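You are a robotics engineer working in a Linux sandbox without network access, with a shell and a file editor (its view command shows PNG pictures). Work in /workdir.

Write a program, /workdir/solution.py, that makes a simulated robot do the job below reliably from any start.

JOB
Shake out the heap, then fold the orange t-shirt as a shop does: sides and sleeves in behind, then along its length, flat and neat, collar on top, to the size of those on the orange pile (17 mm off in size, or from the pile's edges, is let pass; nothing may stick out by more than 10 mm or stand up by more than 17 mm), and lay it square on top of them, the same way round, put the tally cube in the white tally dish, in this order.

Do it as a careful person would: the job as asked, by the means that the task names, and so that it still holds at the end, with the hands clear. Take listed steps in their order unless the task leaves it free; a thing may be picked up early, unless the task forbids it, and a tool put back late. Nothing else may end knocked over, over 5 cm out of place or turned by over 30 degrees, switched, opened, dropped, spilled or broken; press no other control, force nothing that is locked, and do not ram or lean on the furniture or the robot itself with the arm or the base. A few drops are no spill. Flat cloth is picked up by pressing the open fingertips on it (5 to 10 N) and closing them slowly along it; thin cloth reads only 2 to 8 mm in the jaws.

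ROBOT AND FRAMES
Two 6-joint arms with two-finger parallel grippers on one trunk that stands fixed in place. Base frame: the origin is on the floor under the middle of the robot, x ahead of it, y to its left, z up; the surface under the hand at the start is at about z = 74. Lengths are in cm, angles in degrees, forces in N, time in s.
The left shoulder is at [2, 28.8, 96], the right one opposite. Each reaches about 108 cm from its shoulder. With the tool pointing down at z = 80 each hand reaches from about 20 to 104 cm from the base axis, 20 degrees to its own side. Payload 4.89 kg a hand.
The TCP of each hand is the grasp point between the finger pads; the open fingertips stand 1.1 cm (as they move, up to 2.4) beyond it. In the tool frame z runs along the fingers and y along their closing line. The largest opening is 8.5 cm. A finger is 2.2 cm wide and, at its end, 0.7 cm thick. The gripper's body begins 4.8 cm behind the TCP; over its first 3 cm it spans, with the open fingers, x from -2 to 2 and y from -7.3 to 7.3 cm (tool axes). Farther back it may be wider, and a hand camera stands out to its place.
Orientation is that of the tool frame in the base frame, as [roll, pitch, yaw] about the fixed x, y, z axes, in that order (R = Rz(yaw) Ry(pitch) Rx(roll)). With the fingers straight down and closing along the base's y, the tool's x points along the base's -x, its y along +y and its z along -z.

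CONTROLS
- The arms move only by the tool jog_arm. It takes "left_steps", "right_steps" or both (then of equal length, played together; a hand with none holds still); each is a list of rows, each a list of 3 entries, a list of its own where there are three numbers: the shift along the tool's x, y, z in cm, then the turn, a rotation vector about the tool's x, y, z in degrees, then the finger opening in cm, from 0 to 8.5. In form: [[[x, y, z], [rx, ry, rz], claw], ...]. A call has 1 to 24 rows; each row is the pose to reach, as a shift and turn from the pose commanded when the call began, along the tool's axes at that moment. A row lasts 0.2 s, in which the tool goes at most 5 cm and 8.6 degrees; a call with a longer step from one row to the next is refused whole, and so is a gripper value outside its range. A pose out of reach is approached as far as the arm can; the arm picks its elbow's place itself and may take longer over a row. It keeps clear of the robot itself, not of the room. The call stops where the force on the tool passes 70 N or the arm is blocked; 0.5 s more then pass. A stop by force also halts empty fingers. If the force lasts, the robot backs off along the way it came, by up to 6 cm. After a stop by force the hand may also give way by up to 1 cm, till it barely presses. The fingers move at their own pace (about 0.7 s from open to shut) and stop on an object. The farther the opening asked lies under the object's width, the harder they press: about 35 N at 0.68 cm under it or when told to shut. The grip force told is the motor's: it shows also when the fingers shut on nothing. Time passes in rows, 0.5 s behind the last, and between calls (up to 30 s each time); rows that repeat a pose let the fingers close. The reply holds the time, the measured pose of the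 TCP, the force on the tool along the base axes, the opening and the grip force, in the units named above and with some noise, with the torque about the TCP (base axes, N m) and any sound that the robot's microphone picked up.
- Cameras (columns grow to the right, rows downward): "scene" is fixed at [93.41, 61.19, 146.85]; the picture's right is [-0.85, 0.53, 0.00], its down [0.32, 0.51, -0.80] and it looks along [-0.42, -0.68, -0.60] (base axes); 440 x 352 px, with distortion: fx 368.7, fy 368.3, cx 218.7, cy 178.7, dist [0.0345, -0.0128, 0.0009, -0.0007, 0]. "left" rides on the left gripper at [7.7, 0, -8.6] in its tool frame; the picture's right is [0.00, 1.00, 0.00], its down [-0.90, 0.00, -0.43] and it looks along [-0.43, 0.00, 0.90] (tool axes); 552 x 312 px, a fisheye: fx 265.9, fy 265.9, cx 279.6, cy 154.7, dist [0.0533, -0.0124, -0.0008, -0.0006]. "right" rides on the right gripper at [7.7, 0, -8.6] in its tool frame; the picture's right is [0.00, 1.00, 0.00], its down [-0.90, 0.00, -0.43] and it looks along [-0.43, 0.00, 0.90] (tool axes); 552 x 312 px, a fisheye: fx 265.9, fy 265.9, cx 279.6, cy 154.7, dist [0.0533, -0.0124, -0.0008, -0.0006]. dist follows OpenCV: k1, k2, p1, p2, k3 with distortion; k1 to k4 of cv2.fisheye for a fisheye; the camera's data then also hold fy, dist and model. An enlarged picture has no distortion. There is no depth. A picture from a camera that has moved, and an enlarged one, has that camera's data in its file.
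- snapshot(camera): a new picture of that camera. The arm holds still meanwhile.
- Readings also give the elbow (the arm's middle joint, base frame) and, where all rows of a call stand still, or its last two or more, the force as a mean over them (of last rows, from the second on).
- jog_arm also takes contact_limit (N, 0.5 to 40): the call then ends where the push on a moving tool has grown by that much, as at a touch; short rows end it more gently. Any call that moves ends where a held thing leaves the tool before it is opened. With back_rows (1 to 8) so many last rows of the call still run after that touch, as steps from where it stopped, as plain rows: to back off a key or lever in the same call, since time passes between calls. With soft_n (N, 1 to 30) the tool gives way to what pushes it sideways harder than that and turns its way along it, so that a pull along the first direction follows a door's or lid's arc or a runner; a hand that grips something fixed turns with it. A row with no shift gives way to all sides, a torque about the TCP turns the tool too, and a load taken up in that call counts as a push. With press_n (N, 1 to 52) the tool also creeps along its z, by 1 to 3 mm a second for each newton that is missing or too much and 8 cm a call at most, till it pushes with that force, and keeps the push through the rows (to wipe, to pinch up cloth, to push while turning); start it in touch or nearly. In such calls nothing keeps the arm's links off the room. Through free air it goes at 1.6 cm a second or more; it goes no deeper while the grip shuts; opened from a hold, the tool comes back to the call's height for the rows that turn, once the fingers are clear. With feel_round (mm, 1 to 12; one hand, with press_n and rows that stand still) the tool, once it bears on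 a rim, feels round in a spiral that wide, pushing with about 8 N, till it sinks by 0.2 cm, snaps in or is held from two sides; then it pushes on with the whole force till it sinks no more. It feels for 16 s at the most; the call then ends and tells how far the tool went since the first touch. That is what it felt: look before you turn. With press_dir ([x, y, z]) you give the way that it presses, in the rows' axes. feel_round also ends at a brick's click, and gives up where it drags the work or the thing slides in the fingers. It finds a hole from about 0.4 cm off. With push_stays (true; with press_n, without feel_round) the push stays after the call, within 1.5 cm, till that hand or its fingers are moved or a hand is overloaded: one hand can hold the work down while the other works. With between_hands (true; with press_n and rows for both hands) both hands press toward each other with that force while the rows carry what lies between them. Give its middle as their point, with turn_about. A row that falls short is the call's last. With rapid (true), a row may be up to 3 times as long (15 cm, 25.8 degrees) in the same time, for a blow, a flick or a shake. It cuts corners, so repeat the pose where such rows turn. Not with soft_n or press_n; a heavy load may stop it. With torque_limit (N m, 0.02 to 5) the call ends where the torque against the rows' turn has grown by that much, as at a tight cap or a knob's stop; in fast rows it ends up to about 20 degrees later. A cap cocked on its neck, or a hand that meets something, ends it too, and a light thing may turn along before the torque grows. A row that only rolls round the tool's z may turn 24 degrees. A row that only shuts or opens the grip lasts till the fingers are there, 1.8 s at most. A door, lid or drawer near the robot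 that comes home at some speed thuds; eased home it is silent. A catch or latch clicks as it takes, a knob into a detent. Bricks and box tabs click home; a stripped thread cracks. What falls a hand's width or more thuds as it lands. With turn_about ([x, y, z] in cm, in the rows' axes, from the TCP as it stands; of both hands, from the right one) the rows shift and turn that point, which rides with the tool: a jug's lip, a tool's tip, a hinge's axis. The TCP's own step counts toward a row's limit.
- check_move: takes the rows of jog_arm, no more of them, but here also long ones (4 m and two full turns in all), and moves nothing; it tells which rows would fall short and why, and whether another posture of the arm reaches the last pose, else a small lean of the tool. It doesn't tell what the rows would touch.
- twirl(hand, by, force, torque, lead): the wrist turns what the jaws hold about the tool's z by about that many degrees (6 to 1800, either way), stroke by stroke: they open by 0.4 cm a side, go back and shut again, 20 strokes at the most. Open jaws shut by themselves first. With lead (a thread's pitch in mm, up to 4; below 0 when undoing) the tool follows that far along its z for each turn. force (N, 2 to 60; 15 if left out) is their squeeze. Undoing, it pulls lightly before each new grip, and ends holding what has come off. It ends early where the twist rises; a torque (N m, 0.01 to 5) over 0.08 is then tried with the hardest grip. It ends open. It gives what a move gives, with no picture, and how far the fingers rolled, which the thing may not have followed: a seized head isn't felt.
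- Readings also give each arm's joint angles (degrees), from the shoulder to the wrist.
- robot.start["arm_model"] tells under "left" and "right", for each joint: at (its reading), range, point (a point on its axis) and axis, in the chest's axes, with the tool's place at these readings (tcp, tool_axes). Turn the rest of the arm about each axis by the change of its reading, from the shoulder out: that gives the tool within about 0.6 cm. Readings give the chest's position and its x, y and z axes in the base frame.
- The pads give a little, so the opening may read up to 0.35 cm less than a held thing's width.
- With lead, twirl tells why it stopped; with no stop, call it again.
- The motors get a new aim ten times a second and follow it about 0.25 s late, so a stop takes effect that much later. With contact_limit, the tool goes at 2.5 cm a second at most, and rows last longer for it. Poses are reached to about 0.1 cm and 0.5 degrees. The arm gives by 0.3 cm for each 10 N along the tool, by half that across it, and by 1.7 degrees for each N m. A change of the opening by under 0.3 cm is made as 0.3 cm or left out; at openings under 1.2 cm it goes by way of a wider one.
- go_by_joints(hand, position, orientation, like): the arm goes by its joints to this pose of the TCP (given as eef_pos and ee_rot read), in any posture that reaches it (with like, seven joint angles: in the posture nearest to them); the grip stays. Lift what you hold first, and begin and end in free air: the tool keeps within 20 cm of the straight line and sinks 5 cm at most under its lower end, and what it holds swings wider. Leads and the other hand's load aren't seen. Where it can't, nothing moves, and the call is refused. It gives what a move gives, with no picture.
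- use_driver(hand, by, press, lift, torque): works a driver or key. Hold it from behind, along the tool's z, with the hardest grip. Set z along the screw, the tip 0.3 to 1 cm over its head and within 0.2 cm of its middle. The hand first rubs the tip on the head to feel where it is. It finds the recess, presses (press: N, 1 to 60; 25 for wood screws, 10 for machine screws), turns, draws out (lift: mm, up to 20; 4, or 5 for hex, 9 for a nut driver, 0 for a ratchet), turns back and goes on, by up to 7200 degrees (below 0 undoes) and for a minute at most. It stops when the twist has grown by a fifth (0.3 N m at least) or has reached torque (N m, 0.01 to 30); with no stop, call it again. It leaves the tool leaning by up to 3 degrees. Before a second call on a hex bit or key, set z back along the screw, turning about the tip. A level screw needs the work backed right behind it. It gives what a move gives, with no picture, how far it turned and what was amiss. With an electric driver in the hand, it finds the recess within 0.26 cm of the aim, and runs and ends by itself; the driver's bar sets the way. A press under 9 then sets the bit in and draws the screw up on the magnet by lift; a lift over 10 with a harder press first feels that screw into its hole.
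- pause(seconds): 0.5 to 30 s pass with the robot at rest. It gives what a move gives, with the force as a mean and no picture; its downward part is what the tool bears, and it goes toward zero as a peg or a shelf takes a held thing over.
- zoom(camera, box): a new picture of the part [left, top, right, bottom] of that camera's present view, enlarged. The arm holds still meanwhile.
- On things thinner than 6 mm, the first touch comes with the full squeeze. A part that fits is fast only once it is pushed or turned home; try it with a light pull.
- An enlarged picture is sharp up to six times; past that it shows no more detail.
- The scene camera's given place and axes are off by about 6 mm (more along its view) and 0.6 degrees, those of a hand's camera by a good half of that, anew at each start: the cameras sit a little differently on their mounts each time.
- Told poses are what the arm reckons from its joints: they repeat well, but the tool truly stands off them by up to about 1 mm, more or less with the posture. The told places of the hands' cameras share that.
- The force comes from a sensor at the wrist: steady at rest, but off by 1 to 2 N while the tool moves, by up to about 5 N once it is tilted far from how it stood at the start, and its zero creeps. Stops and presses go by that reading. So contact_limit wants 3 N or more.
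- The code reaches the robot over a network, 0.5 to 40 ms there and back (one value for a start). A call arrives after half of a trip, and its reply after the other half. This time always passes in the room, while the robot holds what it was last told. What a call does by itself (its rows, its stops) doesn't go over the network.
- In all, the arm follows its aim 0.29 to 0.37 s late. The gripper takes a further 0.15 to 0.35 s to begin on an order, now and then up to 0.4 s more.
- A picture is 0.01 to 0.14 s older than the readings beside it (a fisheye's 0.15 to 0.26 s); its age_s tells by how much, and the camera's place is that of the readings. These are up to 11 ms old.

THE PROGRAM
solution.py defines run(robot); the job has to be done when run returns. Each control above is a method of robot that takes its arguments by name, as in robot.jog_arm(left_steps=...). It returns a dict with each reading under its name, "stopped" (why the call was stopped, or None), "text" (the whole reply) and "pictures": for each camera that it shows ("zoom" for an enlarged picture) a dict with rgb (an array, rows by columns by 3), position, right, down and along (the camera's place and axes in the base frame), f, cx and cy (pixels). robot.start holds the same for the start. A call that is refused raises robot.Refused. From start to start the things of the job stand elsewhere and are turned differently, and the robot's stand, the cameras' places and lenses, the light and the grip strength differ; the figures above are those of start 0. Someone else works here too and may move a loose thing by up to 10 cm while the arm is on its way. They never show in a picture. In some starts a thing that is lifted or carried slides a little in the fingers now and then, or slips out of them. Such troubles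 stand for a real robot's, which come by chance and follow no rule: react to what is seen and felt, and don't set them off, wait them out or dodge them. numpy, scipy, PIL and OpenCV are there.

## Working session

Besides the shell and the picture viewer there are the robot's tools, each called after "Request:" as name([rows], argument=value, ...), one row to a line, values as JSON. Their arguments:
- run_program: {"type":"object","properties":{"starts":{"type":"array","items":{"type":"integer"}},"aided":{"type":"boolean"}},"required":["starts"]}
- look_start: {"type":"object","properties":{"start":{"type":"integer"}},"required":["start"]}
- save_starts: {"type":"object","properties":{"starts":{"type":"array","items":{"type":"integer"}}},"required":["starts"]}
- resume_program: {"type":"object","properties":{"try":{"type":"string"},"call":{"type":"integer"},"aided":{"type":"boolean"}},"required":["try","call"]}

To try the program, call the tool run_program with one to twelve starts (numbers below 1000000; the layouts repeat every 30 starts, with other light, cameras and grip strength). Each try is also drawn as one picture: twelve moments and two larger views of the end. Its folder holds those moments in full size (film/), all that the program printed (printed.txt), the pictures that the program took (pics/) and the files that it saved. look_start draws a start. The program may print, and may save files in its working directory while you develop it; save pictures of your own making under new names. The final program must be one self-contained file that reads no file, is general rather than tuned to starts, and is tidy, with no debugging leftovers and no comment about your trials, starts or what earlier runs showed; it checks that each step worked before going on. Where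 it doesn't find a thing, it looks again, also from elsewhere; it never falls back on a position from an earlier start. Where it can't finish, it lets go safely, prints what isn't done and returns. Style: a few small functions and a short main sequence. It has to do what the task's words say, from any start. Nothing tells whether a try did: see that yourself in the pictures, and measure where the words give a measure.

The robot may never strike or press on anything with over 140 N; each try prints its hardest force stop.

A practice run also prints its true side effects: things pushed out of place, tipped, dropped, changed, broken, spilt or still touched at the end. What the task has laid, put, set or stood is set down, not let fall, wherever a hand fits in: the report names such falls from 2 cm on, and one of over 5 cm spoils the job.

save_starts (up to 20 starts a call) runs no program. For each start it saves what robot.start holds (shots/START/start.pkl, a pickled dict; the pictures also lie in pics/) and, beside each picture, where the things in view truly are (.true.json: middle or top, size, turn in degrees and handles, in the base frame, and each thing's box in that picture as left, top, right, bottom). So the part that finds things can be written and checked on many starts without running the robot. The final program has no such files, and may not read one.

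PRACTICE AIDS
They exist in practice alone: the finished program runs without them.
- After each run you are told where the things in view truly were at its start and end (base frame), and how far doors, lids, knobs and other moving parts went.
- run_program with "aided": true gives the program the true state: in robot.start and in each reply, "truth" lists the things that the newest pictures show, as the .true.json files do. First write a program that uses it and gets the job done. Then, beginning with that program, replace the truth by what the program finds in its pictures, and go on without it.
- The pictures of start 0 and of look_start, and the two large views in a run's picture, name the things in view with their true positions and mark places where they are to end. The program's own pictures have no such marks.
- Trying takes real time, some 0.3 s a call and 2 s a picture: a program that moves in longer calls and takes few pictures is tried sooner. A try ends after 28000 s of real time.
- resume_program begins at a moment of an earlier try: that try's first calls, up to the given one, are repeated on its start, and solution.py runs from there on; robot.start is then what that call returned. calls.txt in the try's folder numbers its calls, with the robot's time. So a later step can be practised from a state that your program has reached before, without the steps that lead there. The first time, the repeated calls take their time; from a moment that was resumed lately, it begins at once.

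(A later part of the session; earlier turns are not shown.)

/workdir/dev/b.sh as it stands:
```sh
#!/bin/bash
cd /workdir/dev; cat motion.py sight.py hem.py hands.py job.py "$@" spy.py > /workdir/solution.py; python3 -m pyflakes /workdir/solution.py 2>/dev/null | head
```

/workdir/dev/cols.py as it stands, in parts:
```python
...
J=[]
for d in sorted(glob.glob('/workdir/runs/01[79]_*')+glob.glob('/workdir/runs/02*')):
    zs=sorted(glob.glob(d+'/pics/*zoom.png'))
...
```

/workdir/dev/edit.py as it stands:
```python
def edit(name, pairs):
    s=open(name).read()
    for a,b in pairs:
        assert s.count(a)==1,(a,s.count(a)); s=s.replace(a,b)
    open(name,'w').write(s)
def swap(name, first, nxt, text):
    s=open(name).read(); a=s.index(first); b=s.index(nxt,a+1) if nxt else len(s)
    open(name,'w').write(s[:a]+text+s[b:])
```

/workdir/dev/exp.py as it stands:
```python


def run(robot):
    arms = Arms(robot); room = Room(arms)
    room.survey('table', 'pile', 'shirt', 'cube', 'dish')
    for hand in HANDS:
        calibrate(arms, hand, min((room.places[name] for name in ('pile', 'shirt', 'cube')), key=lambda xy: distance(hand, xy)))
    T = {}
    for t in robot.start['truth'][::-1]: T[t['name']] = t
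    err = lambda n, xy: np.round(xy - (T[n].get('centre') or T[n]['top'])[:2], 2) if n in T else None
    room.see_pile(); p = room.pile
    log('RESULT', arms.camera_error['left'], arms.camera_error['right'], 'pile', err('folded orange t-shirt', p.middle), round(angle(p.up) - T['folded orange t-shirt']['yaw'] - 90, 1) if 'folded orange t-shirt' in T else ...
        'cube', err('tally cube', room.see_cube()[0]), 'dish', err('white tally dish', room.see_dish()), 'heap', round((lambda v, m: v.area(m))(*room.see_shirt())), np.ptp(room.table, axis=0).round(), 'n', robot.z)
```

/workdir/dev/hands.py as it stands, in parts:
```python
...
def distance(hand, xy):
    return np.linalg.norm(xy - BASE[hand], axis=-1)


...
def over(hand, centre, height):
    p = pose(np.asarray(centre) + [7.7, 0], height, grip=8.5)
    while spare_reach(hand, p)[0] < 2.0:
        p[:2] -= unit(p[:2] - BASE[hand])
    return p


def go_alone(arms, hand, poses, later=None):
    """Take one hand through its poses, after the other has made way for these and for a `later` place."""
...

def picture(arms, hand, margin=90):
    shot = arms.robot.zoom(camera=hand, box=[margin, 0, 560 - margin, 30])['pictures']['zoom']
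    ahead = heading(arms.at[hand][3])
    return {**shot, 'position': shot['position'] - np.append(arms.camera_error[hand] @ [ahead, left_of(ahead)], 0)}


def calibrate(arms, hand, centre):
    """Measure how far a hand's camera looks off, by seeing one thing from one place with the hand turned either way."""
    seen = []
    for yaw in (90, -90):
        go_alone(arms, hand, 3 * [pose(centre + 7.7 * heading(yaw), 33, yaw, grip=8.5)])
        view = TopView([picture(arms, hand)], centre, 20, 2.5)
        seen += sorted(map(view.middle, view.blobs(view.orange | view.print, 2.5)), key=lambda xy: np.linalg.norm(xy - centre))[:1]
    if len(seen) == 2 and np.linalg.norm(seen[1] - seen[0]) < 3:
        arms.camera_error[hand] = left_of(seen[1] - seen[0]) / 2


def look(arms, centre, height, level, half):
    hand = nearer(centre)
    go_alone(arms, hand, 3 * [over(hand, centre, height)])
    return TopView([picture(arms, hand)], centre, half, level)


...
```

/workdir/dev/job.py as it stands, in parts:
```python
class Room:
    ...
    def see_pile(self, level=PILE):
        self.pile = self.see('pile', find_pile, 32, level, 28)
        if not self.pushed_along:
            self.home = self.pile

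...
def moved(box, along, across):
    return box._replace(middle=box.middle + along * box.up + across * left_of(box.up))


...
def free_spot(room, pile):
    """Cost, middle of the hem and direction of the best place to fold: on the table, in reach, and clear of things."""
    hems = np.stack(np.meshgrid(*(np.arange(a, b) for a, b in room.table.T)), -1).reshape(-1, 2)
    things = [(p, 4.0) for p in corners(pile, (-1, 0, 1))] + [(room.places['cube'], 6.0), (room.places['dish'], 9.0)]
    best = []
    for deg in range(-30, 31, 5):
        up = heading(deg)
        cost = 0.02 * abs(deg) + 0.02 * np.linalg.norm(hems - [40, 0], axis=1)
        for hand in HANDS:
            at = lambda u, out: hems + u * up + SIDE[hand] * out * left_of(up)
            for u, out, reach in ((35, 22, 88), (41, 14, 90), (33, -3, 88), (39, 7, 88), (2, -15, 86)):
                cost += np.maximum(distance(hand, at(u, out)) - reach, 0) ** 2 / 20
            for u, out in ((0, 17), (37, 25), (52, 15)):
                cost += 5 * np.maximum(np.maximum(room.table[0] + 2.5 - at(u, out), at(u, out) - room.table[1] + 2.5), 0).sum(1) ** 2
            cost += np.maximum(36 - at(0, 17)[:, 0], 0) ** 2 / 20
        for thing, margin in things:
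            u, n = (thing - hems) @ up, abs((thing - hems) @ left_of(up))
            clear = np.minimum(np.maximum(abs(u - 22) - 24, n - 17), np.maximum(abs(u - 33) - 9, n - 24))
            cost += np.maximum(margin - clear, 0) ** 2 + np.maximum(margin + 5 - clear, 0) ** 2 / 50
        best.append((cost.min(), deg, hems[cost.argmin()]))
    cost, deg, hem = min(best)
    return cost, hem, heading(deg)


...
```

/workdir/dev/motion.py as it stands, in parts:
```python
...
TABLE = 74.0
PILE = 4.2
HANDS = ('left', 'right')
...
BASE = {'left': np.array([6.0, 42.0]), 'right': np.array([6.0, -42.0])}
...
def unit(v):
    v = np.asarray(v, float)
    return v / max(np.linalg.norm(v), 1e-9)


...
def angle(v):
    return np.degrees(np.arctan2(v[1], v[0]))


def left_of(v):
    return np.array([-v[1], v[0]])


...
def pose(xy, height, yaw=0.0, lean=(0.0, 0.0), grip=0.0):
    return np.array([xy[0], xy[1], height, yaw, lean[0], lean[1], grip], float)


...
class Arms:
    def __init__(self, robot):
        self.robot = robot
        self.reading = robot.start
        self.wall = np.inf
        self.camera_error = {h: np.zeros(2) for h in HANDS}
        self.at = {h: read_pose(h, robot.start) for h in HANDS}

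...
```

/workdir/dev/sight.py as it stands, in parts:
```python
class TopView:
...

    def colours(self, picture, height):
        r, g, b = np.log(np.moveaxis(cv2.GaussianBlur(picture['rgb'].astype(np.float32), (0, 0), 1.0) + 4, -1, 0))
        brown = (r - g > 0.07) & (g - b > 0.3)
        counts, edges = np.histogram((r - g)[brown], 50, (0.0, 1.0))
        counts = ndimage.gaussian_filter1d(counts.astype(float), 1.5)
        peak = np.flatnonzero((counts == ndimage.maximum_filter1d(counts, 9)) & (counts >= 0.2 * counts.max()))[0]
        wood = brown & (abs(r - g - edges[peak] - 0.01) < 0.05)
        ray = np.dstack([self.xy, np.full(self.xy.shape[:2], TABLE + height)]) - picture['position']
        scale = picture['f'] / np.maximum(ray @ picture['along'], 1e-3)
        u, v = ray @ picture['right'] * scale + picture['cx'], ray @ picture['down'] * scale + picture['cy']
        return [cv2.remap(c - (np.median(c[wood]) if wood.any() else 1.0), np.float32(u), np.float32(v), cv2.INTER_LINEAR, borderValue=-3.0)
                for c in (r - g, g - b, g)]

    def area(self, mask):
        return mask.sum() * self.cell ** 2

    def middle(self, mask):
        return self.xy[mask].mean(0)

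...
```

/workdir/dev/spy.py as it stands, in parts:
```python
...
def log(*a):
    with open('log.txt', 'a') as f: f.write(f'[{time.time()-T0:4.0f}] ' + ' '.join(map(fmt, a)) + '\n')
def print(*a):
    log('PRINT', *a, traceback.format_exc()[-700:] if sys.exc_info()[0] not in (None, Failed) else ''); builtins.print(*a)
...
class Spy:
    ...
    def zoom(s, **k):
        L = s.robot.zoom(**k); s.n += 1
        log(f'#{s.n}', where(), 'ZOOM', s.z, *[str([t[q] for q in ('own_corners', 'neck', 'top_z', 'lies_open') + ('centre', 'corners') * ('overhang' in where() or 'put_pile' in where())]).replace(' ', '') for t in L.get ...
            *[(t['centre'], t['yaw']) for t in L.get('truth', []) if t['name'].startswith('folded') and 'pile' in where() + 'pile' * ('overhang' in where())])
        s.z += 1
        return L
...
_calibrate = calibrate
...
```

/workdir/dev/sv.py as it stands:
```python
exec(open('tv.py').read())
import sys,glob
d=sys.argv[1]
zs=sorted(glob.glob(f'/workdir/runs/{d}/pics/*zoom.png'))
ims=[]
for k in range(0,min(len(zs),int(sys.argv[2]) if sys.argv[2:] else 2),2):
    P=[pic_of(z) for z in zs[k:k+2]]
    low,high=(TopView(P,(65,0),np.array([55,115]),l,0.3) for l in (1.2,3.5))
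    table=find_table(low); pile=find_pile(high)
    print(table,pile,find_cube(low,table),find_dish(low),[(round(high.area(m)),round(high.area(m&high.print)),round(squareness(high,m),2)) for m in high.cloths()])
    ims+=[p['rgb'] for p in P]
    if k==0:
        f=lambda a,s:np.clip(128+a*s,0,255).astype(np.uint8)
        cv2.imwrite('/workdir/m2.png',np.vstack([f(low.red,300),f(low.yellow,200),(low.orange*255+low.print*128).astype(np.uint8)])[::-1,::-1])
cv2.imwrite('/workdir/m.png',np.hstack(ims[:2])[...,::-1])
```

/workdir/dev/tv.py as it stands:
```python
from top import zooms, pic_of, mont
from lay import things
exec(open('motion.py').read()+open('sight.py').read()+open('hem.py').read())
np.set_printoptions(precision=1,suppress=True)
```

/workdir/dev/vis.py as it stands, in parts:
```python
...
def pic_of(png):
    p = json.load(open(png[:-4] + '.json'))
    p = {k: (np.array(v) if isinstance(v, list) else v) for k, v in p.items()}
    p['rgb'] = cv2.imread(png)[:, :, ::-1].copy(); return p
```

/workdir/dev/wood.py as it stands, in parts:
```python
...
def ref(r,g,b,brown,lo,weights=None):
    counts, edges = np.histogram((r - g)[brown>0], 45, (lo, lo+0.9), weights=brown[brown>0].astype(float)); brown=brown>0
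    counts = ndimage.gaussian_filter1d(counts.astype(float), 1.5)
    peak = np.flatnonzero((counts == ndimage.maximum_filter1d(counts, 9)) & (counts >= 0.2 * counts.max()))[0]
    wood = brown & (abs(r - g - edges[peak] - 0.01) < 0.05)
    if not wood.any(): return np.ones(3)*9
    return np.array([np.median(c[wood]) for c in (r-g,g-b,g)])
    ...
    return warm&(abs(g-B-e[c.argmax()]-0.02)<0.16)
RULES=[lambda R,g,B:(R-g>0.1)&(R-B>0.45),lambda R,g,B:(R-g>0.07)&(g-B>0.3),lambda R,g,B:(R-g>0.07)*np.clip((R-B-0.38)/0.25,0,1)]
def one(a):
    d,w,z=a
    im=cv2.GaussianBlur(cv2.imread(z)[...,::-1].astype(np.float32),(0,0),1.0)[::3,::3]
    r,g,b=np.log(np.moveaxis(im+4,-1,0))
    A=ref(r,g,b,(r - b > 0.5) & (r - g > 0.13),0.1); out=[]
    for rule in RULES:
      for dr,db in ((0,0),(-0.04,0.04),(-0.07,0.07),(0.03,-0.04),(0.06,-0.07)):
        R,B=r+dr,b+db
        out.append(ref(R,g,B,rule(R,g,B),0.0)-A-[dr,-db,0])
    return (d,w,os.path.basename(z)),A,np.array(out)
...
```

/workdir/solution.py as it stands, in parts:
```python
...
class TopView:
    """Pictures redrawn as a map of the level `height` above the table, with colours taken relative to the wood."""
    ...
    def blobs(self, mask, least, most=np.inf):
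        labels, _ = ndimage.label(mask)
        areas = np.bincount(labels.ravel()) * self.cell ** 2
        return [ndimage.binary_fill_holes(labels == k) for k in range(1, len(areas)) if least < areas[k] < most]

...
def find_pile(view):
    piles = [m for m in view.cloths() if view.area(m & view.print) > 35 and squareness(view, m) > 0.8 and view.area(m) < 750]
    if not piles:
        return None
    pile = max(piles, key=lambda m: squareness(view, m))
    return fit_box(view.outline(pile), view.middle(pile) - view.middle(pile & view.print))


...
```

Request:
run_program(starts=[56,13,1027,1016,1072,1034,1102,1057,1114,1009,1045,1093], aided=true)

```text
start 56: the program ran to its end; ended at 45 s after 21 calls; force stops 0; side effects: none; picture: runs/029_start56/film.png
truly, at the start (base frame, cm): orange t-shirt middle [40.2, -28.3, 77.2], its own corners (two of the hem, then the upper outer ends) [[47.3, -24.7, 74.1], [41.0, -28.3, 74.1], [31.8, -21.1, 74.1], [48.3, -33.2, 74.1]], the middle of its top edge [31.6, -29.5, 74.5], 20% lying open; tally cube middle [33.9, 0.2, 75.2], turned 61.0 degrees; white tally dish top [63.7, -93.3, 74.3], turned -14.0 degrees; folded orange t-shirt middle [34.5, -77.4, 77.1], turned -86.0 degrees; folded orange t-shirt middle [35.7, -76.7, 75.0], turned -88.0 degrees
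truly, at the end (base frame, cm): orange t-shirt middle [40.2, -28.3, 77.2], its own corners (two of the hem, then the upper outer ends) [[47.3, -24.7, 74.1], [41.0, -28.3, 74.1], [31.8, -21.1, 74.1], [48.3, -33.2, 74.1]], the middle of its top edge [31.6, -29.5, 74.5], 20% lying open; tally cube middle [33.9, 0.2, 75.2], turned 61.0 degrees; white tally dish top [63.7, -93.3, 74.3], turned -14.0 degrees

start 13: the program ran to its end; ended at 54 s after 23 calls; force stops 0; side effects: none; picture: runs/029_start13/film.png
truly, at the start (base frame, cm): orange t-shirt middle [70.1, 59.1, 77.2], its own corners (two of the hem, then the upper outer ends) [[77.9, 57.6, 74.1], [70.6, 58.6, 74.1], [67.6, 69.9, 74.1], [73.6, 50.3, 74.1]], the middle of its top edge [62.5, 63.3, 74.5], 21% lying open; tally cube middle [64.1, 88.3, 75.2], turned 99.0 degrees; white tally dish top [84.1, -9.0, 74.3], turned 17.0 degrees; folded orange t-shirt middle [71.6, 12.3, 77.1], turned -90.0 degrees; folded orange t-shirt middle [72.6, 12.6, 75.0], turned -93.0 degrees
truly, at the end (base frame, cm): orange t-shirt middle [70.1, 59.1, 77.2], its own corners (two of the hem, then the upper outer ends) [[77.9, 57.6, 74.1], [70.6, 58.6, 74.1], [67.6, 69.9, 74.1], [73.6, 50.3, 74.1]], the middle of its top edge [62.5, 63.3, 74.5], 21% lying open; tally cube middle [64.1, 88.3, 75.2], turned 99.0 degrees; white tally dish top [84.1, -9.0, 74.3], turned 17.0 degrees

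start 1027: the program ran to its end; ended at 45 s after 21 calls; force stops 0; side effects: none; picture: runs/029_start1027/film.png
truly, at the start (base frame, cm): orange t-shirt middle [54.4, 17.3, 77.2], its own corners (two of the hem, then the upper outer ends) [[61.9, 14.8, 74.1], [54.9, 16.7, 74.1], [53.5, 28.4, 74.1], [56.6, 8.2, 74.1]], the middle of its top edge [47.5, 22.6, 74.5], 21% lying open; tally cube middle [40.0, 50.3, 75.2], turned 101.0 degrees; white tally dish top [66.4, -46.1, 74.3], turned 8.0 degrees; folded orange t-shirt middle [46.6, -26.0, 77.1], turned -98.0 degrees; folded orange t-shirt middle [47.6, -26.3, 75.0], turned -100.0 degrees
truly, at the end (base frame, cm): orange t-shirt middle [54.4, 17.3, 77.2], its own corners (two of the hem, then the upper outer ends) [[61.9, 14.8, 74.1], [54.9, 16.7, 74.1], [53.5, 28.4, 74.1], [56.6, 8.2, 74.1]], the middle of its top edge [47.5, 22.6, 74.5], 21% lying open; tally cube middle [40.0, 50.3, 75.2], turned 101.0 degrees; white tally dish top [66.4, -46.1, 74.3], turned 8.0 degrees; folded orange t-shirt middle [46.6, -26.0, 77.1], turned -98.0 degrees; folded orange t-shirt middle [47.6, -26.3, 75.0], turned -100.0 degrees; white tally dish middle [66.4, -46.1, 75.7], turned 8.0 degrees

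start 1016: the program ran to its end; ended at 52 s after 24 calls; force stops 0; side effects: none; picture: runs/029_start1016/film.png
truly, at the start (base frame, cm): orange t-shirt middle [40.2, -28.3, 77.2], its own corners (two of the hem, then the upper outer ends) [[47.3, -24.7, 74.1], [41.0, -28.3, 74.1], [31.8, -21.1, 74.1], [48.3, -33.2, 74.1]], the middle of its top edge [31.6, -29.5, 74.5], 20% lying open; tally cube middle [33.9, 0.2, 75.2], turned 61.0 degrees; white tally dish top [63.7, -93.3, 74.3], turned -14.0 degrees; folded orange t-shirt middle [34.5, -77.4, 77.1], turned -86.0 degrees
truly, at the end (base frame, cm): orange t-shirt middle [40.2, -28.3, 77.2], its own corners (two of the hem, then the upper outer ends) [[47.3, -24.7, 74.1], [41.0, -28.3, 74.1], [31.8, -21.1, 74.1], [48.3, -33.2, 74.1]], the middle of its top edge [31.6, -29.5, 74.5], 20% lying open; tally cube middle [33.9, 0.2, 75.2], turned 61.0 degrees; white tally dish top [63.7, -93.3, 74.3], turned -14.0 degrees

start 1072: the program ran to its end; ended at 48 s after 22 calls; force stops 0; side effects: none; picture: runs/029_start1072/film.png
truly, at the start (base frame, cm): orange t-shirt middle [63.5, -3.5, 77.2], its own corners (two of the hem, then the upper outer ends) [[70.9, -6.2, 74.1], [63.9, -4.2, 74.1], [62.7, 7.5, 74.1], [65.5, -12.8, 74.1]], the middle of its top edge [56.6, 1.8, 74.5], 20% lying open; tally cube middle [57.6, 20.7, 75.2], turned 88.0 degrees; white tally dish top [83.1, -69.9, 74.3], turned -11.0 degrees; folded orange t-shirt middle [58.9, -58.8, 77.1], turned -66.0 degrees; folded orange t-shirt middle [59.6, -58.2, 75.0], turned -68.0 degrees; white tally dish middle [83.1, -69.9, 75.7], turned -11.0 degrees
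truly, at the end (base frame, cm): orange t-shirt middle [63.5, -3.5, 77.2], its own corners (two of the hem, then the upper outer ends) [[70.9, -6.2, 74.1], [63.9, -4.2, 74.1], [62.7, 7.5, 74.1], [65.5, -12.8, 74.1]], the middle of its top edge [56.6, 1.8, 74.5], 20% lying open; tally cube middle [57.6, 20.7, 75.2], turned 88.0 degrees; white tally dish top [83.1, -69.9, 74.3], turned -11.0 degrees

start 1034: the program ran to its end; ended at 48 s after 23 calls; force stops 0; side effects: none; picture: runs/029_start1034/film.png
truly, at the start (base frame, cm): orange t-shirt middle [69.5, 13.1, 77.2], its own corners (two of the hem, then the upper outer ends) [[77.4, 13.5, 74.1], [70.2, 12.7, 74.1], [64.6, 23.0, 74.1], [74.9, 5.3, 74.1]], the middle of its top edge [61.1, 15.4, 74.5], 21% lying open; tally cube middle [63.7, 39.5, 75.2], turned 99.0 degrees; white tally dish top [83.9, -59.3, 74.3], turned 3.0 degrees; folded orange t-shirt middle [60.2, -38.9, 77.1], turned -95.0 degrees; folded orange t-shirt middle [61.2, -39.1, 75.0], turned -98.0 degrees
truly, at the end (base frame, cm): orange t-shirt middle [69.5, 13.1, 77.2], its own corners (two of the hem, then the upper outer ends) [[77.4, 13.5, 74.1], [70.2, 12.7, 74.1], [64.6, 23.0, 74.1], [74.9, 5.3, 74.1]], the middle of its top edge [61.1, 15.4, 74.5], 21% lying open; tally cube middle [63.7, 39.5, 75.2], turned 99.0 degrees; white tally dish top [83.9, -59.3, 74.3], turned 3.0 degrees; folded orange t-shirt middle [60.2, -38.9, 77.1], turned -95.0 degrees; folded orange t-shirt middle [61.2, -39.1, 75.0], turned -98.0 degrees

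start 1102: the program ran to its end; ended at 47 s after 22 calls; force stops 0; side effects: none; picture: runs/029_start1102/film.png
truly, at the start (base frame, cm): orange t-shirt middle [63.5, -3.5, 77.2], its own corners (two of the hem, then the upper outer ends) [[70.9, -6.2, 74.1], [63.9, -4.2, 74.1], [62.7, 7.5, 74.1], [65.5, -12.8, 74.1]], the middle of its top edge [56.6, 1.8, 74.5], 20% lying open; tally cube middle [57.6, 20.7, 75.2], turned 88.0 degrees; white tally dish top [83.1, -69.9, 74.3], turned -11.0 degrees; folded orange t-shirt middle [58.9, -58.8, 77.1], turned -66.0 degrees; folded orange t-shirt middle [59.6, -58.2, 75.0], turned -68.0 degrees
truly, at the end (base frame, cm): orange t-shirt middle [63.5, -3.5, 77.2], its own corners (two of the hem, then the upper outer ends) [[70.9, -6.2, 74.1], [63.9, -4.2, 74.1], [62.7, 7.5, 74.1], [65.5, -12.8, 74.1]], the middle of its top edge [56.6, 1.8, 74.5], 20% lying open; tally cube middle [57.6, 20.7, 75.2], turned 88.0 degrees; white tally dish top [83.1, -69.9, 74.3], turned -11.0 degrees

start 1057: the program ran to its end; ended at 44 s after 21 calls; force stops 0; side effects: none; picture: runs/029_start1057/film.png
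truly, at the start (base frame, cm): orange t-shirt middle [54.4, 17.3, 77.2], its own corners (two of the hem, then the upper outer ends) [[61.9, 14.8, 74.1], [54.9, 16.7, 74.1], [53.5, 28.4, 74.1], [56.6, 8.2, 74.1]], the middle of its top edge [47.5, 22.6, 74.5], 21% lying open; tally cube middle [40.0, 50.3, 75.2], turned 101.0 degrees; white tally dish top [66.4, -46.1, 74.3], turned 8.0 degrees; folded orange t-shirt middle [46.6, -26.0, 77.1], turned -98.0 degrees; folded orange t-shirt middle [47.6, -26.3, 75.0], turned -100.0 degrees
truly, at the end (base frame, cm): orange t-shirt middle [54.4, 17.3, 77.2], its own corners (two of the hem, then the upper outer ends) [[61.9, 14.8, 74.1], [54.9, 16.7, 74.1], [53.5, 28.4, 74.1], [56.6, 8.2, 74.1]], the middle of its top edge [47.5, 22.6, 74.5], 21% lying open; tally cube middle [40.0, 50.3, 75.2], turned 101.0 degrees; white tally dish top [66.4, -46.1, 74.3], turned 8.0 degrees; folded orange t-shirt middle [46.6, -26.0, 77.1], turned -98.0 degrees; folded orange t-shirt middle [47.6, -26.3, 75.0], turned -100.0 degrees; white tally dish middle [66.4, -46.1, 75.7], turned 8.0 degrees

start 1114: the program ran to its end; ended at 11 s after 9 calls; force stops 0; side effects: none; picture: runs/029_start1114/film.png
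truly, at the start (base frame, cm): orange t-shirt middle [63.0, -21.9, 77.2], its own corners (two of the hem, then the upper outer ends) [[70.7, -23.9, 74.1], [63.6, -22.4, 74.1], [61.5, -10.9, 74.1], [65.8, -30.9, 74.1]], the middle of its top edge [55.8, -17.1, 74.5], 21% lying open; tally cube middle [55.5, 13.4, 75.2], turned 95.0 degrees; white tally dish top [78.3, -78.9, 74.3], turned 1.0 degrees; folded orange t-shirt middle [61.9, -59.9, 77.1], turned -95.0 degrees; folded orange t-shirt middle [62.9, -60.1, 75.0], turned -98.0 degrees
truly, at the end (base frame, cm): orange t-shirt middle [63.0, -21.9, 77.2], its own corners (two of the hem, then the upper outer ends) [[70.7, -23.9, 74.1], [63.6, -22.4, 74.1], [61.5, -10.9, 74.1], [65.8, -30.9, 74.1]], the middle of its top edge [55.8, -17.1, 74.5], 21% lying open; tally cube middle [55.5, 13.4, 75.2], turned 95.0 degrees; white tally dish top [78.3, -78.9, 74.3], turned 1.0 degrees
CRASH

start 1009: the program ran to its end; ended at 48 s after 22 calls; force stops 0; side effects: none; picture: runs/029_start1009/film.png
truly, at the start (base frame, cm): orange t-shirt middle [64.1, -17.5, 77.2], its own corners (two of the hem, then the upper outer ends) [[71.9, -19.0, 74.1], [64.6, -18.0, 74.1], [61.8, -6.7, 74.1], [67.5, -26.3, 74.1]], the middle of its top edge [56.5, -13.2, 74.5], 21% lying open; tally cube middle [51.0, 18.7, 75.2], turned 92.0 degrees; white tally dish top [72.5, -79.5, 74.3], turned -9.0 degrees; folded orange t-shirt middle [55.6, -57.1, 77.1], turned -83.0 degrees; folded orange t-shirt middle [56.8, -56.1, 75.0], turned -85.0 degrees
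truly, at the end (base frame, cm): orange t-shirt middle [64.1, -17.5, 77.2], its own corners (two of the hem, then the upper outer ends) [[71.9, -19.0, 74.1], [64.6, -18.0, 74.1], [61.8, -6.7, 74.1], [67.5, -26.3, 74.1]], the middle of its top edge [56.5, -13.2, 74.5], 21% lying open; tally cube middle [51.0, 18.7, 75.2], turned 92.0 degrees; white tally dish top [72.5, -79.5, 74.3], turned -9.0 degrees

start 1045: the program ran to its end; ended at 47 s after 21 calls; force stops 0; side effects: none; picture: runs/029_start1045/film.png
truly, at the start (base frame, cm): orange t-shirt middle [67.5, 32.9, 77.2], its own corners (two of the hem, then the upper outer ends) [[75.4, 33.0, 74.1], [68.1, 32.5, 74.1], [62.9, 42.9, 74.1], [72.7, 25.0, 74.1]], the middle of its top edge [59.2, 35.4, 74.5], 20% lying open; tally cube middle [56.8, 59.9, 75.2], turned 67.0 degrees; white tally dish top [81.2, -23.4, 74.3], turned -6.0 degrees; folded orange t-shirt middle [52.8, -13.6, 77.1], turned -88.0 degrees; folded orange t-shirt middle [53.8, -13.1, 75.0], turned -91.0 degrees
truly, at the end (base frame, cm): orange t-shirt middle [67.5, 32.9, 77.2], its own corners (two of the hem, then the upper outer ends) [[75.4, 33.0, 74.1], [68.1, 32.5, 74.1], [62.9, 42.9, 74.1], [72.7, 25.0, 74.1]], the middle of its top edge [59.2, 35.4, 74.5], 20% lying open; tally cube middle [56.8, 59.9, 75.2], turned 67.0 degrees; white tally dish top [81.2, -23.4, 74.3], turned -6.0 degrees; folded orange t-shirt middle [52.8, -13.6, 77.1], turned -88.0 degrees; folded orange t-shirt middle [53.8, -13.1, 75.0], turned -91.0 degrees

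start 1093: the program ran to its end; ended at 54 s after 23 calls; force stops 0; side effects: none; picture: runs/029_start1093/film.png
truly, at the start (base frame, cm): orange t-shirt middle [70.1, 59.1, 77.2], its own corners (two of the hem, then the upper outer ends) [[77.9, 57.6, 74.1], [70.7, 58.5, 74.1], [67.7, 69.8, 74.1], [73.6, 50.3, 74.1]], the middle of its top edge [62.5, 63.2, 74.5], 21% lying open; tally cube middle [64.1, 88.2, 75.2], turned 99.0 degrees; white tally dish top [84.1, -9.0, 74.3], turned 17.0 degrees
truly, at the end (base frame, cm): orange t-shirt middle [70.1, 59.1, 77.2], its own corners (two of the hem, then the upper outer ends) [[77.9, 57.6, 74.1], [70.7, 58.5, 74.1], [67.7, 69.8, 74.1], [73.6, 50.3, 74.1]], the middle of its top edge [62.5, 63.2, 74.5], 21% lying open; tally cube middle [64.1, 88.2, 75.2], turned 99.0 degrees; white tally dish top [84.1, -9.0, 74.3], turned 17.0 degrees
```

```bash
cd /workdir/runs; grep -E "RESULT|CRASH|STOP|NOTE" 023_*/log.txt | sed 's/023_start//; s/\/log.txt:\[ *[0-9]*\] RESULT//' | cut -c1-220
```

```text
grep: 023_*/log.txt: No such file or directory
```

```bash
cd /workdir/runs; grep -E "RESULT|CRASH|STOP|NOTE" 029_*/log.txt | sed 's/029_start//; s/\/log.txt:\[ *[0-9]*\] RESULT//' | cut -c1-220; cd ../dev; python3 sv.py 029_start1114 6; python3 -c "
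import cv2,numpy as np
a=cv2.imread('/workdir/m.png'); b=cv2.imread('/workdir/m2.png'); h=b.shape[0]//3
cv2.imwrite('/workdir/m.png',np.vstack([cv2.resize(a,(766,383)),b[h:2*h],b[2*h:]]))"; grep -c ZOOM ../runs/029_*/log.txt | tr '\n' ' '; for s in 1016 1034 1093; do grep ZOOM ../runs/029_start$s/log.txt | awk '{printf "%s ", $(NF>0?4:1)}'; echo; done
```

```text
1009 [-0.47, 0.07] [0.48, 0.1] pile [0.04, 0.08] 0.7 21.01 17.08 cube [0.22, 0.1] dish [0.15, 0.0] heap 290 [67.0, 118.0] n 10
1016 [0.21, 0.03] [0.15, -0.03] pile [-0.13, 0.15] 0.5 21.16 17.23 cube [-0.11, 0.09] dish [-0.2, 0.0] heap 296 [67.0, 119.0] n 10
1027 [-0.13, 0.13] [-0.04, -0.06] pile [-0.13, 0.26] 0.2 21.58 17.57 cube [0.07, 0.06] dish [-0.05, -0.1] heap 296 [68.0, 119.0] n 10
1034 [0.51, 0.28] [0.37, -0.19] pile [0.03, 0.1] 0.1 21.21 17.26 cube [0.13, 0.04] dish [-0.0, -0.1] heap 289 [67.0, 119.0] n 10
1045 [0.37, -0.08] [-0.02, 0.05] pile [-0.22, 0.19] -0.3 21.26 17.26 cube [0.02, -0.05] dish [-0.15, -0.0] heap 295 [67.0, 118.0] n 10
1057 [0.03, 0.26] [0.22, -0.28] pile [-0.1, 0.24] 0.2 21.23 17.31 cube [-0.08, 0.2] dish [-0.2, 0.05] heap 305 [68.0, 120.0] n 10
1072 [-0.08, 0.06] [-0.08, -0.11] pile [-0.08, 0.08] 0.6 21.6 17.57 cube [0.07, -0.01] dish [-0.1, 0.0] heap 304 [68.0, 120.0] n 10
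1093 [0.37, 0.36] [-0.18, 1.11] pile None None 20.64 16.92 cube [0.16, -0.06] dish [0.1, -0.9] heap 284 [66.0, 118.0] n 10
1102 [-0.2, -0.21] [0.36, -0.65] pile [-0.11, 0.09] 0.1 20.87 16.97 cube [-0.05, 0.07] dish [-0.1, 0.15] heap 287 [66.0, 119.0] n 10
1114/log.txt:[  27] CRASH Traceback (most recent call last):
13 [-0.39, -0.01] [0.08, 0.23] pile [-0.14, 0.16] -0.9 21.63 17.52 cube [-0.09, 0.09] dish [-0.05, 0.15] heap 305 [68.0, 119.0] n 10
56 [-0.21, 0.12] [0.2, -0.37] pile [-0.12, 0.13] 0.0 21.18 17.31 cube [0.13, 0.0] dish [-0.05, -0.15] heap 297 [67.0, 119.0] n 10
[[ 40.  -92.8]
 [103.3  73.7]] Box(middle=array([ 62.1, -59.7]), up=array([ 1. , -0.1]), length=np.float64(21.53518585137337), width=np.float64(18.235856163526606)) None (array([ 79. , -80.8]), 5.5) [(1776, 0, np.float64(0.85)), (378, 60, np.float64(0.93)), (269, 2, np.float64(0.74))]
[[ 40.  -90.1]
 [106.9  60.8]] Box(middle=array([ 61.8, -59. ]), up=array([ 1. , -0.1]), length=np.float64(21.151773441110144), width=np.float64(19.173349942528013)) None (array([ 79.3, -81.4]), 5.5) [(1653, 0, np.float64(0.99)), (394, 61, np.float64(0.93)), (255, 0, np.float64(0.73))]
[[ 40.3 -93.4]
 [107.5  83. ]] Box(middle=array([ 62.4, -60.1]), up=array([ 1. , -0.1]), length=np.float64(21.550059647088837), width=np.float64(17.386374623446464)) None (array([ 79. , -80.2]), 5.5) [(1849, 0, np.float64(0.74)), (363, 62, np.float64(0.94)), (278, 7, np.float64(0.74))]
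../runs/029_start1009/log.txt:10 ../runs/029_start1016/log.txt:10 ../runs/029_start1027/log.txt:10 ../runs/029_start1034/log.txt:10 ../runs/029_start1045/log.txt:10 ../runs/029_start1057/log.txt:10 ../runs/029_start1072/log.txt:10 ../runs/029_start1093/log.txt:10 ../runs/029_start1102/log.txt:10 ../runs/029_start1114/log.txt:6 ../runs/029_start13/log.txt:10 ../runs/029_start56/log.txt:10 survey survey calibrate/calibrate calibrate/calibrate calibrate/calibrate calibrate/calibrate see_pile see_cube see_dish see_shirt 
survey survey calibrate/calibrate calibrate/calibrate calibrate/calibrate calibrate/calibrate see_pile see_cube see_dish see_shirt 
survey survey calibrate/calibrate calibrate/calibrate calibrate/calibrate calibrate/calibrate see_pile see_cube see_dish see_shirt 
```

View /workdir/m.png

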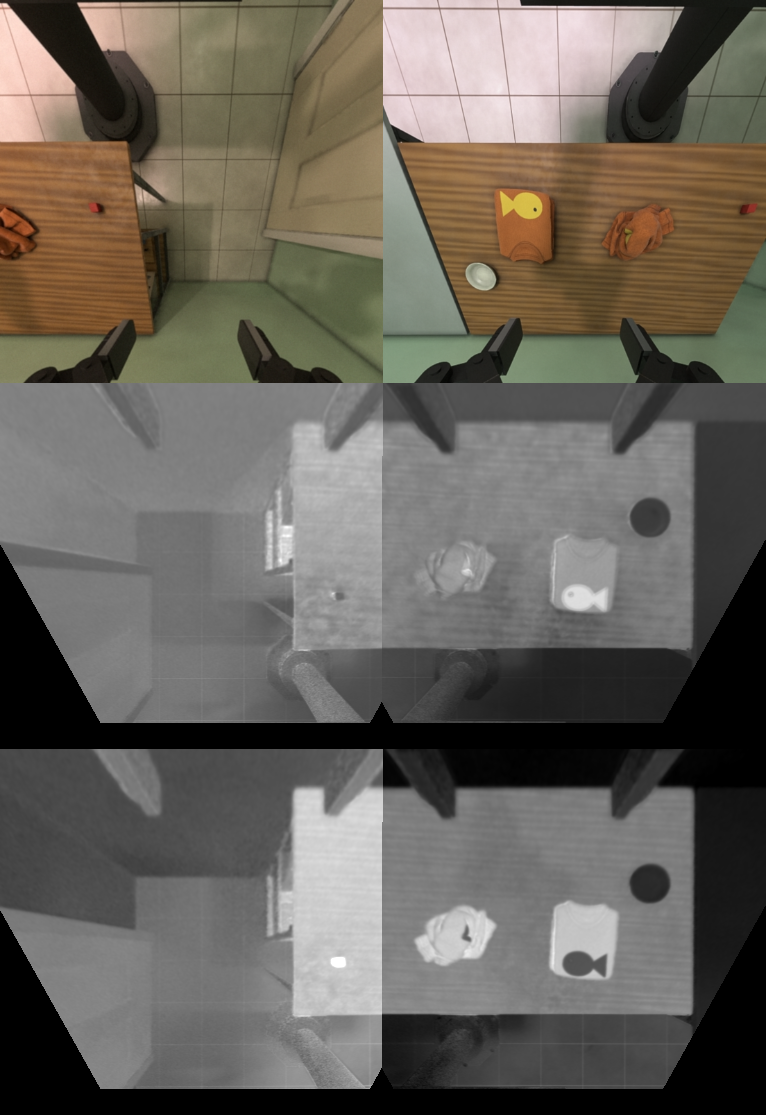

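```bash
cd /workdir/dev; cat > /tmp/e.py <<'E'
from edit import *
edit('wood.py',[("RULES=[lambda R,g,B:(R-g>0.1)&(R-B>0.45),lambda R,g,B:(R-g>0.07)&(g-B>0.3),lambda R,g,B:(R-g>0.07)*np.clip((R-B-0.38)/0.25,0,1)]",
"RULES=[lambda R,g,B,q=q,m=m:(R-g>0.07)&(g-B>max(0.28,np.percentile(g-B,q)-m)) for q,m in ((90,0.22),(93,0.2),(90,0.17))]"),
("((0,0),(-0.04,0.04),(-0.07,0.07),(0.03,-0.04),(0.06,-0.07))","((0,0),(-0.07,0.07),(0.06,-0.07),(0.1,-0.1),(0,-0.12))"),
("    A=ref(r,g,b,(r - b > 0.5) & (r - g > 0.13),0.1); out=[]","    A=ref(r,g,b,(r - b > 0.5+0.25*('1114' in d)) & (r - g > 0.13),0.1); out=[]")])
edit('cols.py',[("glob.glob('/workdir/runs/02*')","glob.glob('/workdir/runs/02[019]*')")])
E
PYTHONPATH=. python3 /tmp/e.py; python3 wood.py; python3 - <<'E'
import cv2,glob,numpy as np
zs=sorted(glob.glob('/workdir/runs/029_start1093/pics/*zoom.png'))
cv2.imwrite('/workdir/m.png',np.hstack([cv2.resize(cv2.imread(z),(350,350)) for z in zs[2:6]]))
E
```

```text
[[ 3  1  8 15  6]
 [14  9 17 18 14]
 [15 11 19 20 15]]
('017_start26', 'stereo', '110_zoom.png') [0.3  0.48 4.67] [-0.16 -0.   -0.16 -0.16 -0.16] [0.57 0.06 0.57 0.57 0.57]
('021_start26', 'survey', '002_zoom.png') [0.28 0.43 4.67] [ 0.    0.   -0.26 -0.26  0.  ] [ 0.    0.01 -0.16 -0.16 -0.  ]
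('020_start26', 'survey', '002_zoom.png') [0.28 0.43 4.67] [ 0.    0.   -0.26 -0.26  0.  ] [ 0.    0.01 -0.16 -0.16 -0.  ]
('029_start1114', 'survey', '009_zoom.png') [0.37 0.51 4.62] [-0.25 -0.   -0.26 -0.26 -0.25] [-0.2  -0.01 -0.2  -0.2  -0.2 ]
('017_start26', 'survey', '002_zoom.png') [0.28 0.42 4.68] [ 0.    0.   -0.25 -0.26 -0.  ] [ 0.    0.01 -0.16 -0.16 -0.  ]
('029_start56', 'survey', '002_zoom.png') [0.25 0.38 4.66] [-0.    0.01 -0.   -0.25 -0.  ] [-0.    0.04 -0.   -0.16 -0.  ]
('021_start13', 'see_cube', '181_zoom.png') [0.25 0.36 4.81] [-0.01 -0.01 -0.16 -0.16 -0.01] [0.08 0.08 0.48 0.48 0.08]
('021_start13', 'see_cube', '195_zoom.png') [0.25 0.36 4.8 ] [-0.16 -0.01 -0.16 -0.16 -0.16] [0.47 0.08 0.47 0.47 0.47]
```

View /workdir/m.png

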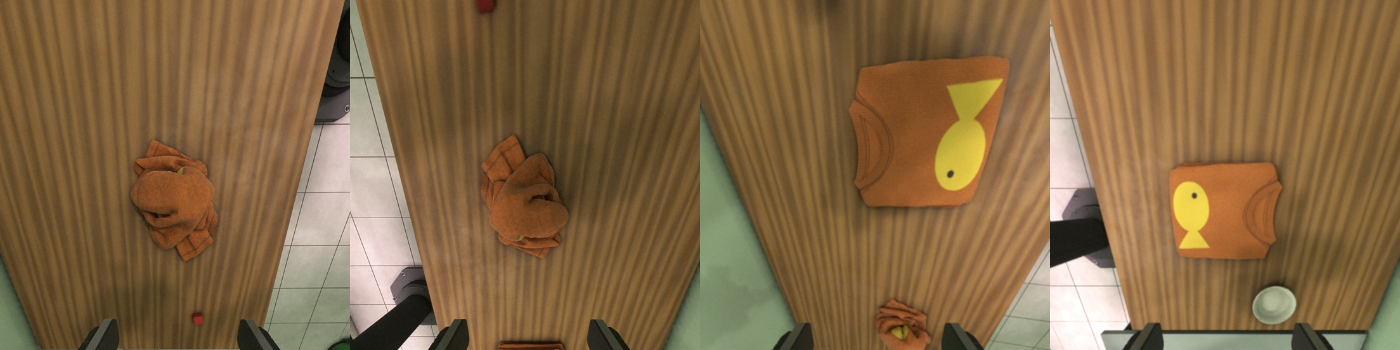

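```bash
cd /workdir/dev; cp sight.py sight_v3.py; cat > /tmp/e.py <<'E'
from edit import *
swap('sight.py','    def colours(','    def area(','''    def colours(self, picture, height):
        """Redness, yellowness and lightness over those of the wood, which is the least red of the browns round the map's middle."""
        ray = np.dstack([self.xy, np.full(self.xy.shape[:2], TABLE + height)]) - picture['position']
        scale = picture['f'] / np.maximum(ray @ picture['along'], 1e-3)
        u, v = ray @ picture['right'] * scale + picture['cx'], ray @ picture['down'] * scale + picture['cy']
        r, g, b = np.log(np.moveaxis(cv2.GaussianBlur(picture['rgb'].astype(np.float32), (0, 0), 1.0) + 4, -1, 0))
        red, yellow, light = (cv2.remap(c, np.float32(u), np.float32(v), cv2.INTER_LINEAR, borderValue=-3.0) for c in (r - g, g - b, g))
        brown = (red > 0.07) & (abs(yellow - 0.53) < 0.23) & (np.linalg.norm(self.xy - self.xy.mean((0, 1)), axis=-1) < 32)
        counts, edges = np.histogram(red[brown], 50, (0.0, 1.0))
        counts = ndimage.gaussian_filter1d(counts.astype(float), 1.5)
        peak = np.flatnonzero((counts == ndimage.maximum_filter1d(counts, 9)) & (counts >= 0.2 * counts.max()))[0]
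        wood = brown & (abs(red - edges[peak] - 0.01) < 0.05)
        return [c - (np.median(c[wood]) if wood.any() else 1.0) for c in (red, yellow, light)]

''')
E
PYTHONPATH=. python3 /tmp/e.py; cat > wood2.py <<'E'
exec(open('tv.py').read())
from multiprocessing import Pool
from cols import J
import os
New=TopView
G={}; exec(open('motion.py').read()+open('sight_v3.py').read(),G); Old=G['TopView']
HALF=dict(survey=np.array([55,115]),unmoved=5,see_cube=16,see_dish=20,see_pile=28,overhang=28,calibrate=20)
def one(a):
    d,w,z=a; p=pic_of(z)
    c=(65,0) if w=='survey' else p['position'][:2]+(0 if w!='unmoved' else -7.7*unit(-p['down'][:2]))
    half=HALF.get(w,36); cell=np.max(half)/70
    A=Old([p],c,half,1,cell); ok=A.red>-2; out=[]
    for g in ((1,1,1),(.93,1,1.07),(1.06,1,.93),(1.1,1,.9),(1,1,.89),(1,1,1.1)):
        q=dict(p); q['rgb']=np.clip(p['rgb']*np.array(g),0,255).astype(np.uint8)
        B=New([q],c,half,1,cell); out.append((np.median((B.red-A.red)[ok]),np.median((B.yellow-A.yellow)[ok])))
    return (d,w,os.path.basename(z)),np.array(out)
if __name__=='__main__':
    with Pool(2) as P: R=P.map(one,J)
    np.set_printoptions(precision=2,linewidth=200)
    E=np.array([np.maximum(abs(r[1][:,0]),abs(r[1][:,1])/2) for r in R]); print(len(R),(E>0.05).sum(0))
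    for i in np.argsort(-E.max(1)-E[:,0])[:22]: print(R[i][0],R[i][1][:,0],R[i][1][0,1].round(2))
E
time python3 wood2.py
```

```text
1043 [13 18 15 16 13 23]
('029_start1114', 'survey', '002_zoom.png') [-0.26 -0.26 -0.26 -0.26 -0.26 -0.26] -0.19
('029_start1114', 'survey', '006_zoom.png') [-0.26 -0.26 -0.26 -0.26 -0.26 -0.26] -0.23
('029_start1114', 'survey', '009_zoom.png') [-0.26 -0.26 -0.26 -0.26 -0.26 -0.26] -0.19
('021_start9', 'unmoved', '011_zoom.png') [ 0.02 -0.31  0.    0.    0.   -0.31] 0.03
('021_start3', 'unmoved', '012_zoom.png') [ 0.03 -0.28  0.04  0.04  0.03  0.04] -0.03
('017_start1', 'see_shirt', '038_zoom.png') [-0.    0.01 -0.   -0.   -0.01 -0.28] 0.03
('021_start9', 'see_shirt', '039_zoom.png') [ 0.   -0.28  0.   -0.   -0.   -0.28] 0.01
('021_start3', 'see_dish', '129_zoom.png') [ 0.   -0.28  0.01  0.01  0.01  0.01] -0.01
('021_start3', 'see_dish', '144_zoom.png') [ 0.   -0.28  0.01  0.01  0.01  0.01] -0.01
('021_start3', 'see_dish', '157_zoom.png') [ 0.   -0.28  0.01  0.01  0.01  0.01] -0.01
('021_start3', 'see_dish', '119_zoom.png') [ 0.   -0.28  0.01  0.01  0.01  0.01] -0.01
('017_start18', 'survey', '106_zoom.png') [0.01 0.01 0.01 0.27 0.01 0.01] -0.0
('020_start13', 'overhang', '154_zoom.png') [ 0.    0.01 -0.   -0.   -0.   -0.26] 0.02
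('021_start13', 'overhang', '143_zoom.png') [ 0.    0.01  0.    0.    0.   -0.26] 0.01
('017_start18', 'survey', '109_zoom.png') [0.01 0.01 0.25 0.26 0.01 0.01] -0.0
('021_start13', 'see_pile', '117_zoom.png') [ 0.    0.02  0.    0.    0.   -0.23] 0.02
('020_start13', 'see_pile', '131_zoom.png') [ 0.    0.02  0.    0.    0.   -0.23] 0.02
('021_start13', 'see_pile', '022_zoom.png') [ 0.01  0.01  0.    0.    0.   -0.23] 0.01
('020_start13', 'see_pile', '111_zoom.png') [ 0.    0.02  0.    0.    0.   -0.22] 0.01
('020_start5', 'unmoved', '012_zoom.png') [0.05 0.05 0.05 0.05 0.05 0.05] -0.14
('021_start9', 'unmoved', '012_zoom.png') [0.07 0.05 0.07 0.07 0.07 0.07] -0.08
('021_start28', 'unmoved', '012_zoom.png') [0.04 0.04 0.04 0.04 0.04 0.04] -0.14
real	1m20.646s
user	2m8.594s
sys	0m28.470s
```

```bash
cd /workdir/dev; cat > /tmp/e.py <<'E'
from edit import *
edit('sight.py',[("""        brown = (red > 0.07) & (abs(yellow - 0.53) < 0.23) & (np.linalg.norm(self.xy - self.xy.mean((0, 1)), axis=-1) < 32)
""","""        brown = (red > 0.03) & (yellow > 0.2) & (np.linalg.norm(self.xy - self.xy.mean((0, 1)), axis=-1) < 32)
        brown &= abs(yellow - (np.median(yellow[brown]) if brown.any() else 0)) < 0.2
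""")])
E
PYTHONPATH=. python3 /tmp/e.py; python3 wood2.py | head -16
```

```text
1043 [14 12 15 14 15 12]
('029_start1114', 'survey', '002_zoom.png') [-0.26 -0.26 -0.26 -0.26 -0.26 -0.26] -0.19
('029_start1114', 'survey', '006_zoom.png') [-0.26 -0.26 -0.26 -0.26 -0.26 -0.26] -0.23
('029_start1114', 'survey', '009_zoom.png') [-0.26 -0.26 -0.26 -0.26 -0.26 -0.26] -0.19
('020_start5', 'unmoved', '012_zoom.png') [0.05 0.05 0.05 0.05 0.05 0.05] -0.14
('021_start28', 'unmoved', '012_zoom.png') [0.04 0.04 0.04 0.04 0.04 0.04] -0.14
('021_start9', 'unmoved', '012_zoom.png') [0.07 0.07 0.07 0.07 0.07 0.07] -0.08
('021_start21', 'unmoved', '012_zoom.png') [0.06 0.06 0.06 0.06 0.06 0.06] -0.11
('020_start2', 'unmoved', '012_zoom.png') [0.06 0.06 0.06 0.06 0.06 0.06] -0.12
('020_start6', 'unmoved', '012_zoom.png') [0.06 0.06 0.06 0.06 0.06 0.06] -0.11
('021_start16', 'unmoved', '012_zoom.png') [0.05 0.05 0.05 0.05 0.05 0.05] -0.11
('020_start7', 'unmoved', '012_zoom.png') [0.05 0.05 0.05 0.05 0.05 0.05] -0.09
('020_start18', 'unmoved', '012_zoom.png') [0.02 0.02 0.02 0.02 0.02 0.02] -0.1
('021_start23', 'unmoved', '012_zoom.png') [0.03 0.03 0.03 0.03 0.03 0.03] -0.1
('021_start15', 'unmoved', '012_zoom.png') [0.04 0.04 0.04 0.04 0.04 0.04] -0.1
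('020_start27', 'unmoved', '012_zoom.png') [0.04 0.04 0.04 0.04 0.04 0.04] -0.1
```

```bash
cd /workdir/dev; cat > /tmp/e.py <<'E'
from edit import *
edit('motion.py',[("self.camera_error = {h: np.zeros(2) for h in HANDS}","self.camera_error = {h: np.zeros(3) for h in HANDS}")])
swap('hands.py','def picture(','def look(','''def picture(arms, hand, margin=90):
    """A picture, free of distortion, of what lies under the hand's camera."""
    shot = arms.robot.zoom(camera=hand, box=[margin, 0, 560 - margin, 30])['pictures']['zoom']
    turn = Rotation.from_euler('z', arms.at[hand][3], degrees=True)
    return {**shot, 'position': shot['position'] - turn.apply(arms.camera_error[hand])}


def calibrate(arms, hand, place, level, mask):
    """Measure how far a hand's camera is off its told place, by seeing one mark with the hand turned either way and from either side."""
    out = unit(place - BASE[hand])
    across, centre, seen = left_of(out), place - out * max(0, distance(hand, place) - 75), []
    for side, turn in ((1, -1), (1, 1), (-1, 1)):
        go_alone(arms, hand, 3 * [pose(centre + (10 * side + 7.7 * turn) * across, 33, angle(out) + 90 * turn, grip=8.5)])
        view = TopView([picture(arms, hand)], place, 14, level, 0.1)
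        seen += sorted(map(view.middle, view.blobs(mask(view), 2.5)), key=lambda xy: np.linalg.norm(xy - place))[:1]
    if len(seen) == 3 and np.ptp(seen, axis=0).max() < 3:
        turned, shifted = seen[1] - seen[0], seen[2] - seen[1]
        arms.camera_error[hand] = np.array([turned @ across / 2, -turned @ out / 2, shifted @ across * (42 - level) / 20])


''')
edit('job.py',[("""    for hand in HANDS:
        calibrate(arms, hand, min((room.places[name] for name in ('pile', 'shirt', 'cube')), key=lambda xy: distance(hand, xy)))
""","""    marks = ((room.places['cube'], 1.25, lambda view: view.orange), (moved(room.pile, -6, 0).middle, PILE, lambda view: view.print))
    for hand in HANDS:
        calibrate(arms, hand, *min(marks, key=lambda mark: distance(hand, mark[0])))
""")])
edit('spy.py',[("def calibrate(arms, hand, centre):\n    _calibrate(arms, hand, centre)","def calibrate(arms, hand, *a):\n    _calibrate(arms, hand, *a)")])
edit('exp.py',[("""    for hand in HANDS:
        calibrate(arms, hand, min((room.places[name] for name in ('pile', 'shirt', 'cube')), key=lambda xy: distance(hand, xy)))
""","""    marks = ((room.places['cube'], 1.25, lambda view: view.orange), (moved(room.pile, -6, 0).middle, PILE, lambda view: view.print))
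    for hand in HANDS:
        calibrate(arms, hand, *min(marks, key=lambda mark: distance(hand, mark[0])))
"""),("    room.see_pile(); p = room.pile\n","    room.see_pile(); p = room.pile\n    if distance('left', p.middle) < 100: go_alone(arms, 'left', 3 * [over('left', p.middle, 32)]); log('RESULT left sees', find_pile(TopView([picture(arms, 'left')], p.middle, 28, PILE))._replace(middle=find_pile(TopView([picture(arms, 'left')], p.middle, 28, PILE)).middle - p.middle))\n")])
E
PYTHONPATH=. python3 /tmp/e.py; ./b.sh exp.py 2>/dev/null; python3 -c "import ast;ast.parse(open('/workdir/solution.py').read())"; python3 aug.py
```

```text
26 (1.25, 1.25, 1.25) [] extra 70
56 (1, 1, 1) [] extra 68
56 (1.25, 1.25, 1.25) [('pile', None)] extra 2
56 (0.7, 0.7, 0.7) [] extra 68
56 (1.06, 1, 0.93) [] extra 71
56 (0.93, 1, 1.08) [] extra 68
56 (1.1, 1.17, 1.25) [('pile', None)] extra 33
1016 (1, 1, 1) [] extra 67
1016 (1.25, 1.25, 1.25) [('pile', None)] extra 3
1016 (0.7, 0.7, 0.7) [] extra 67
1016 (1.06, 1, 0.93) [] extra 69
1016 (0.93, 1, 1.08) [] extra 67
51
```

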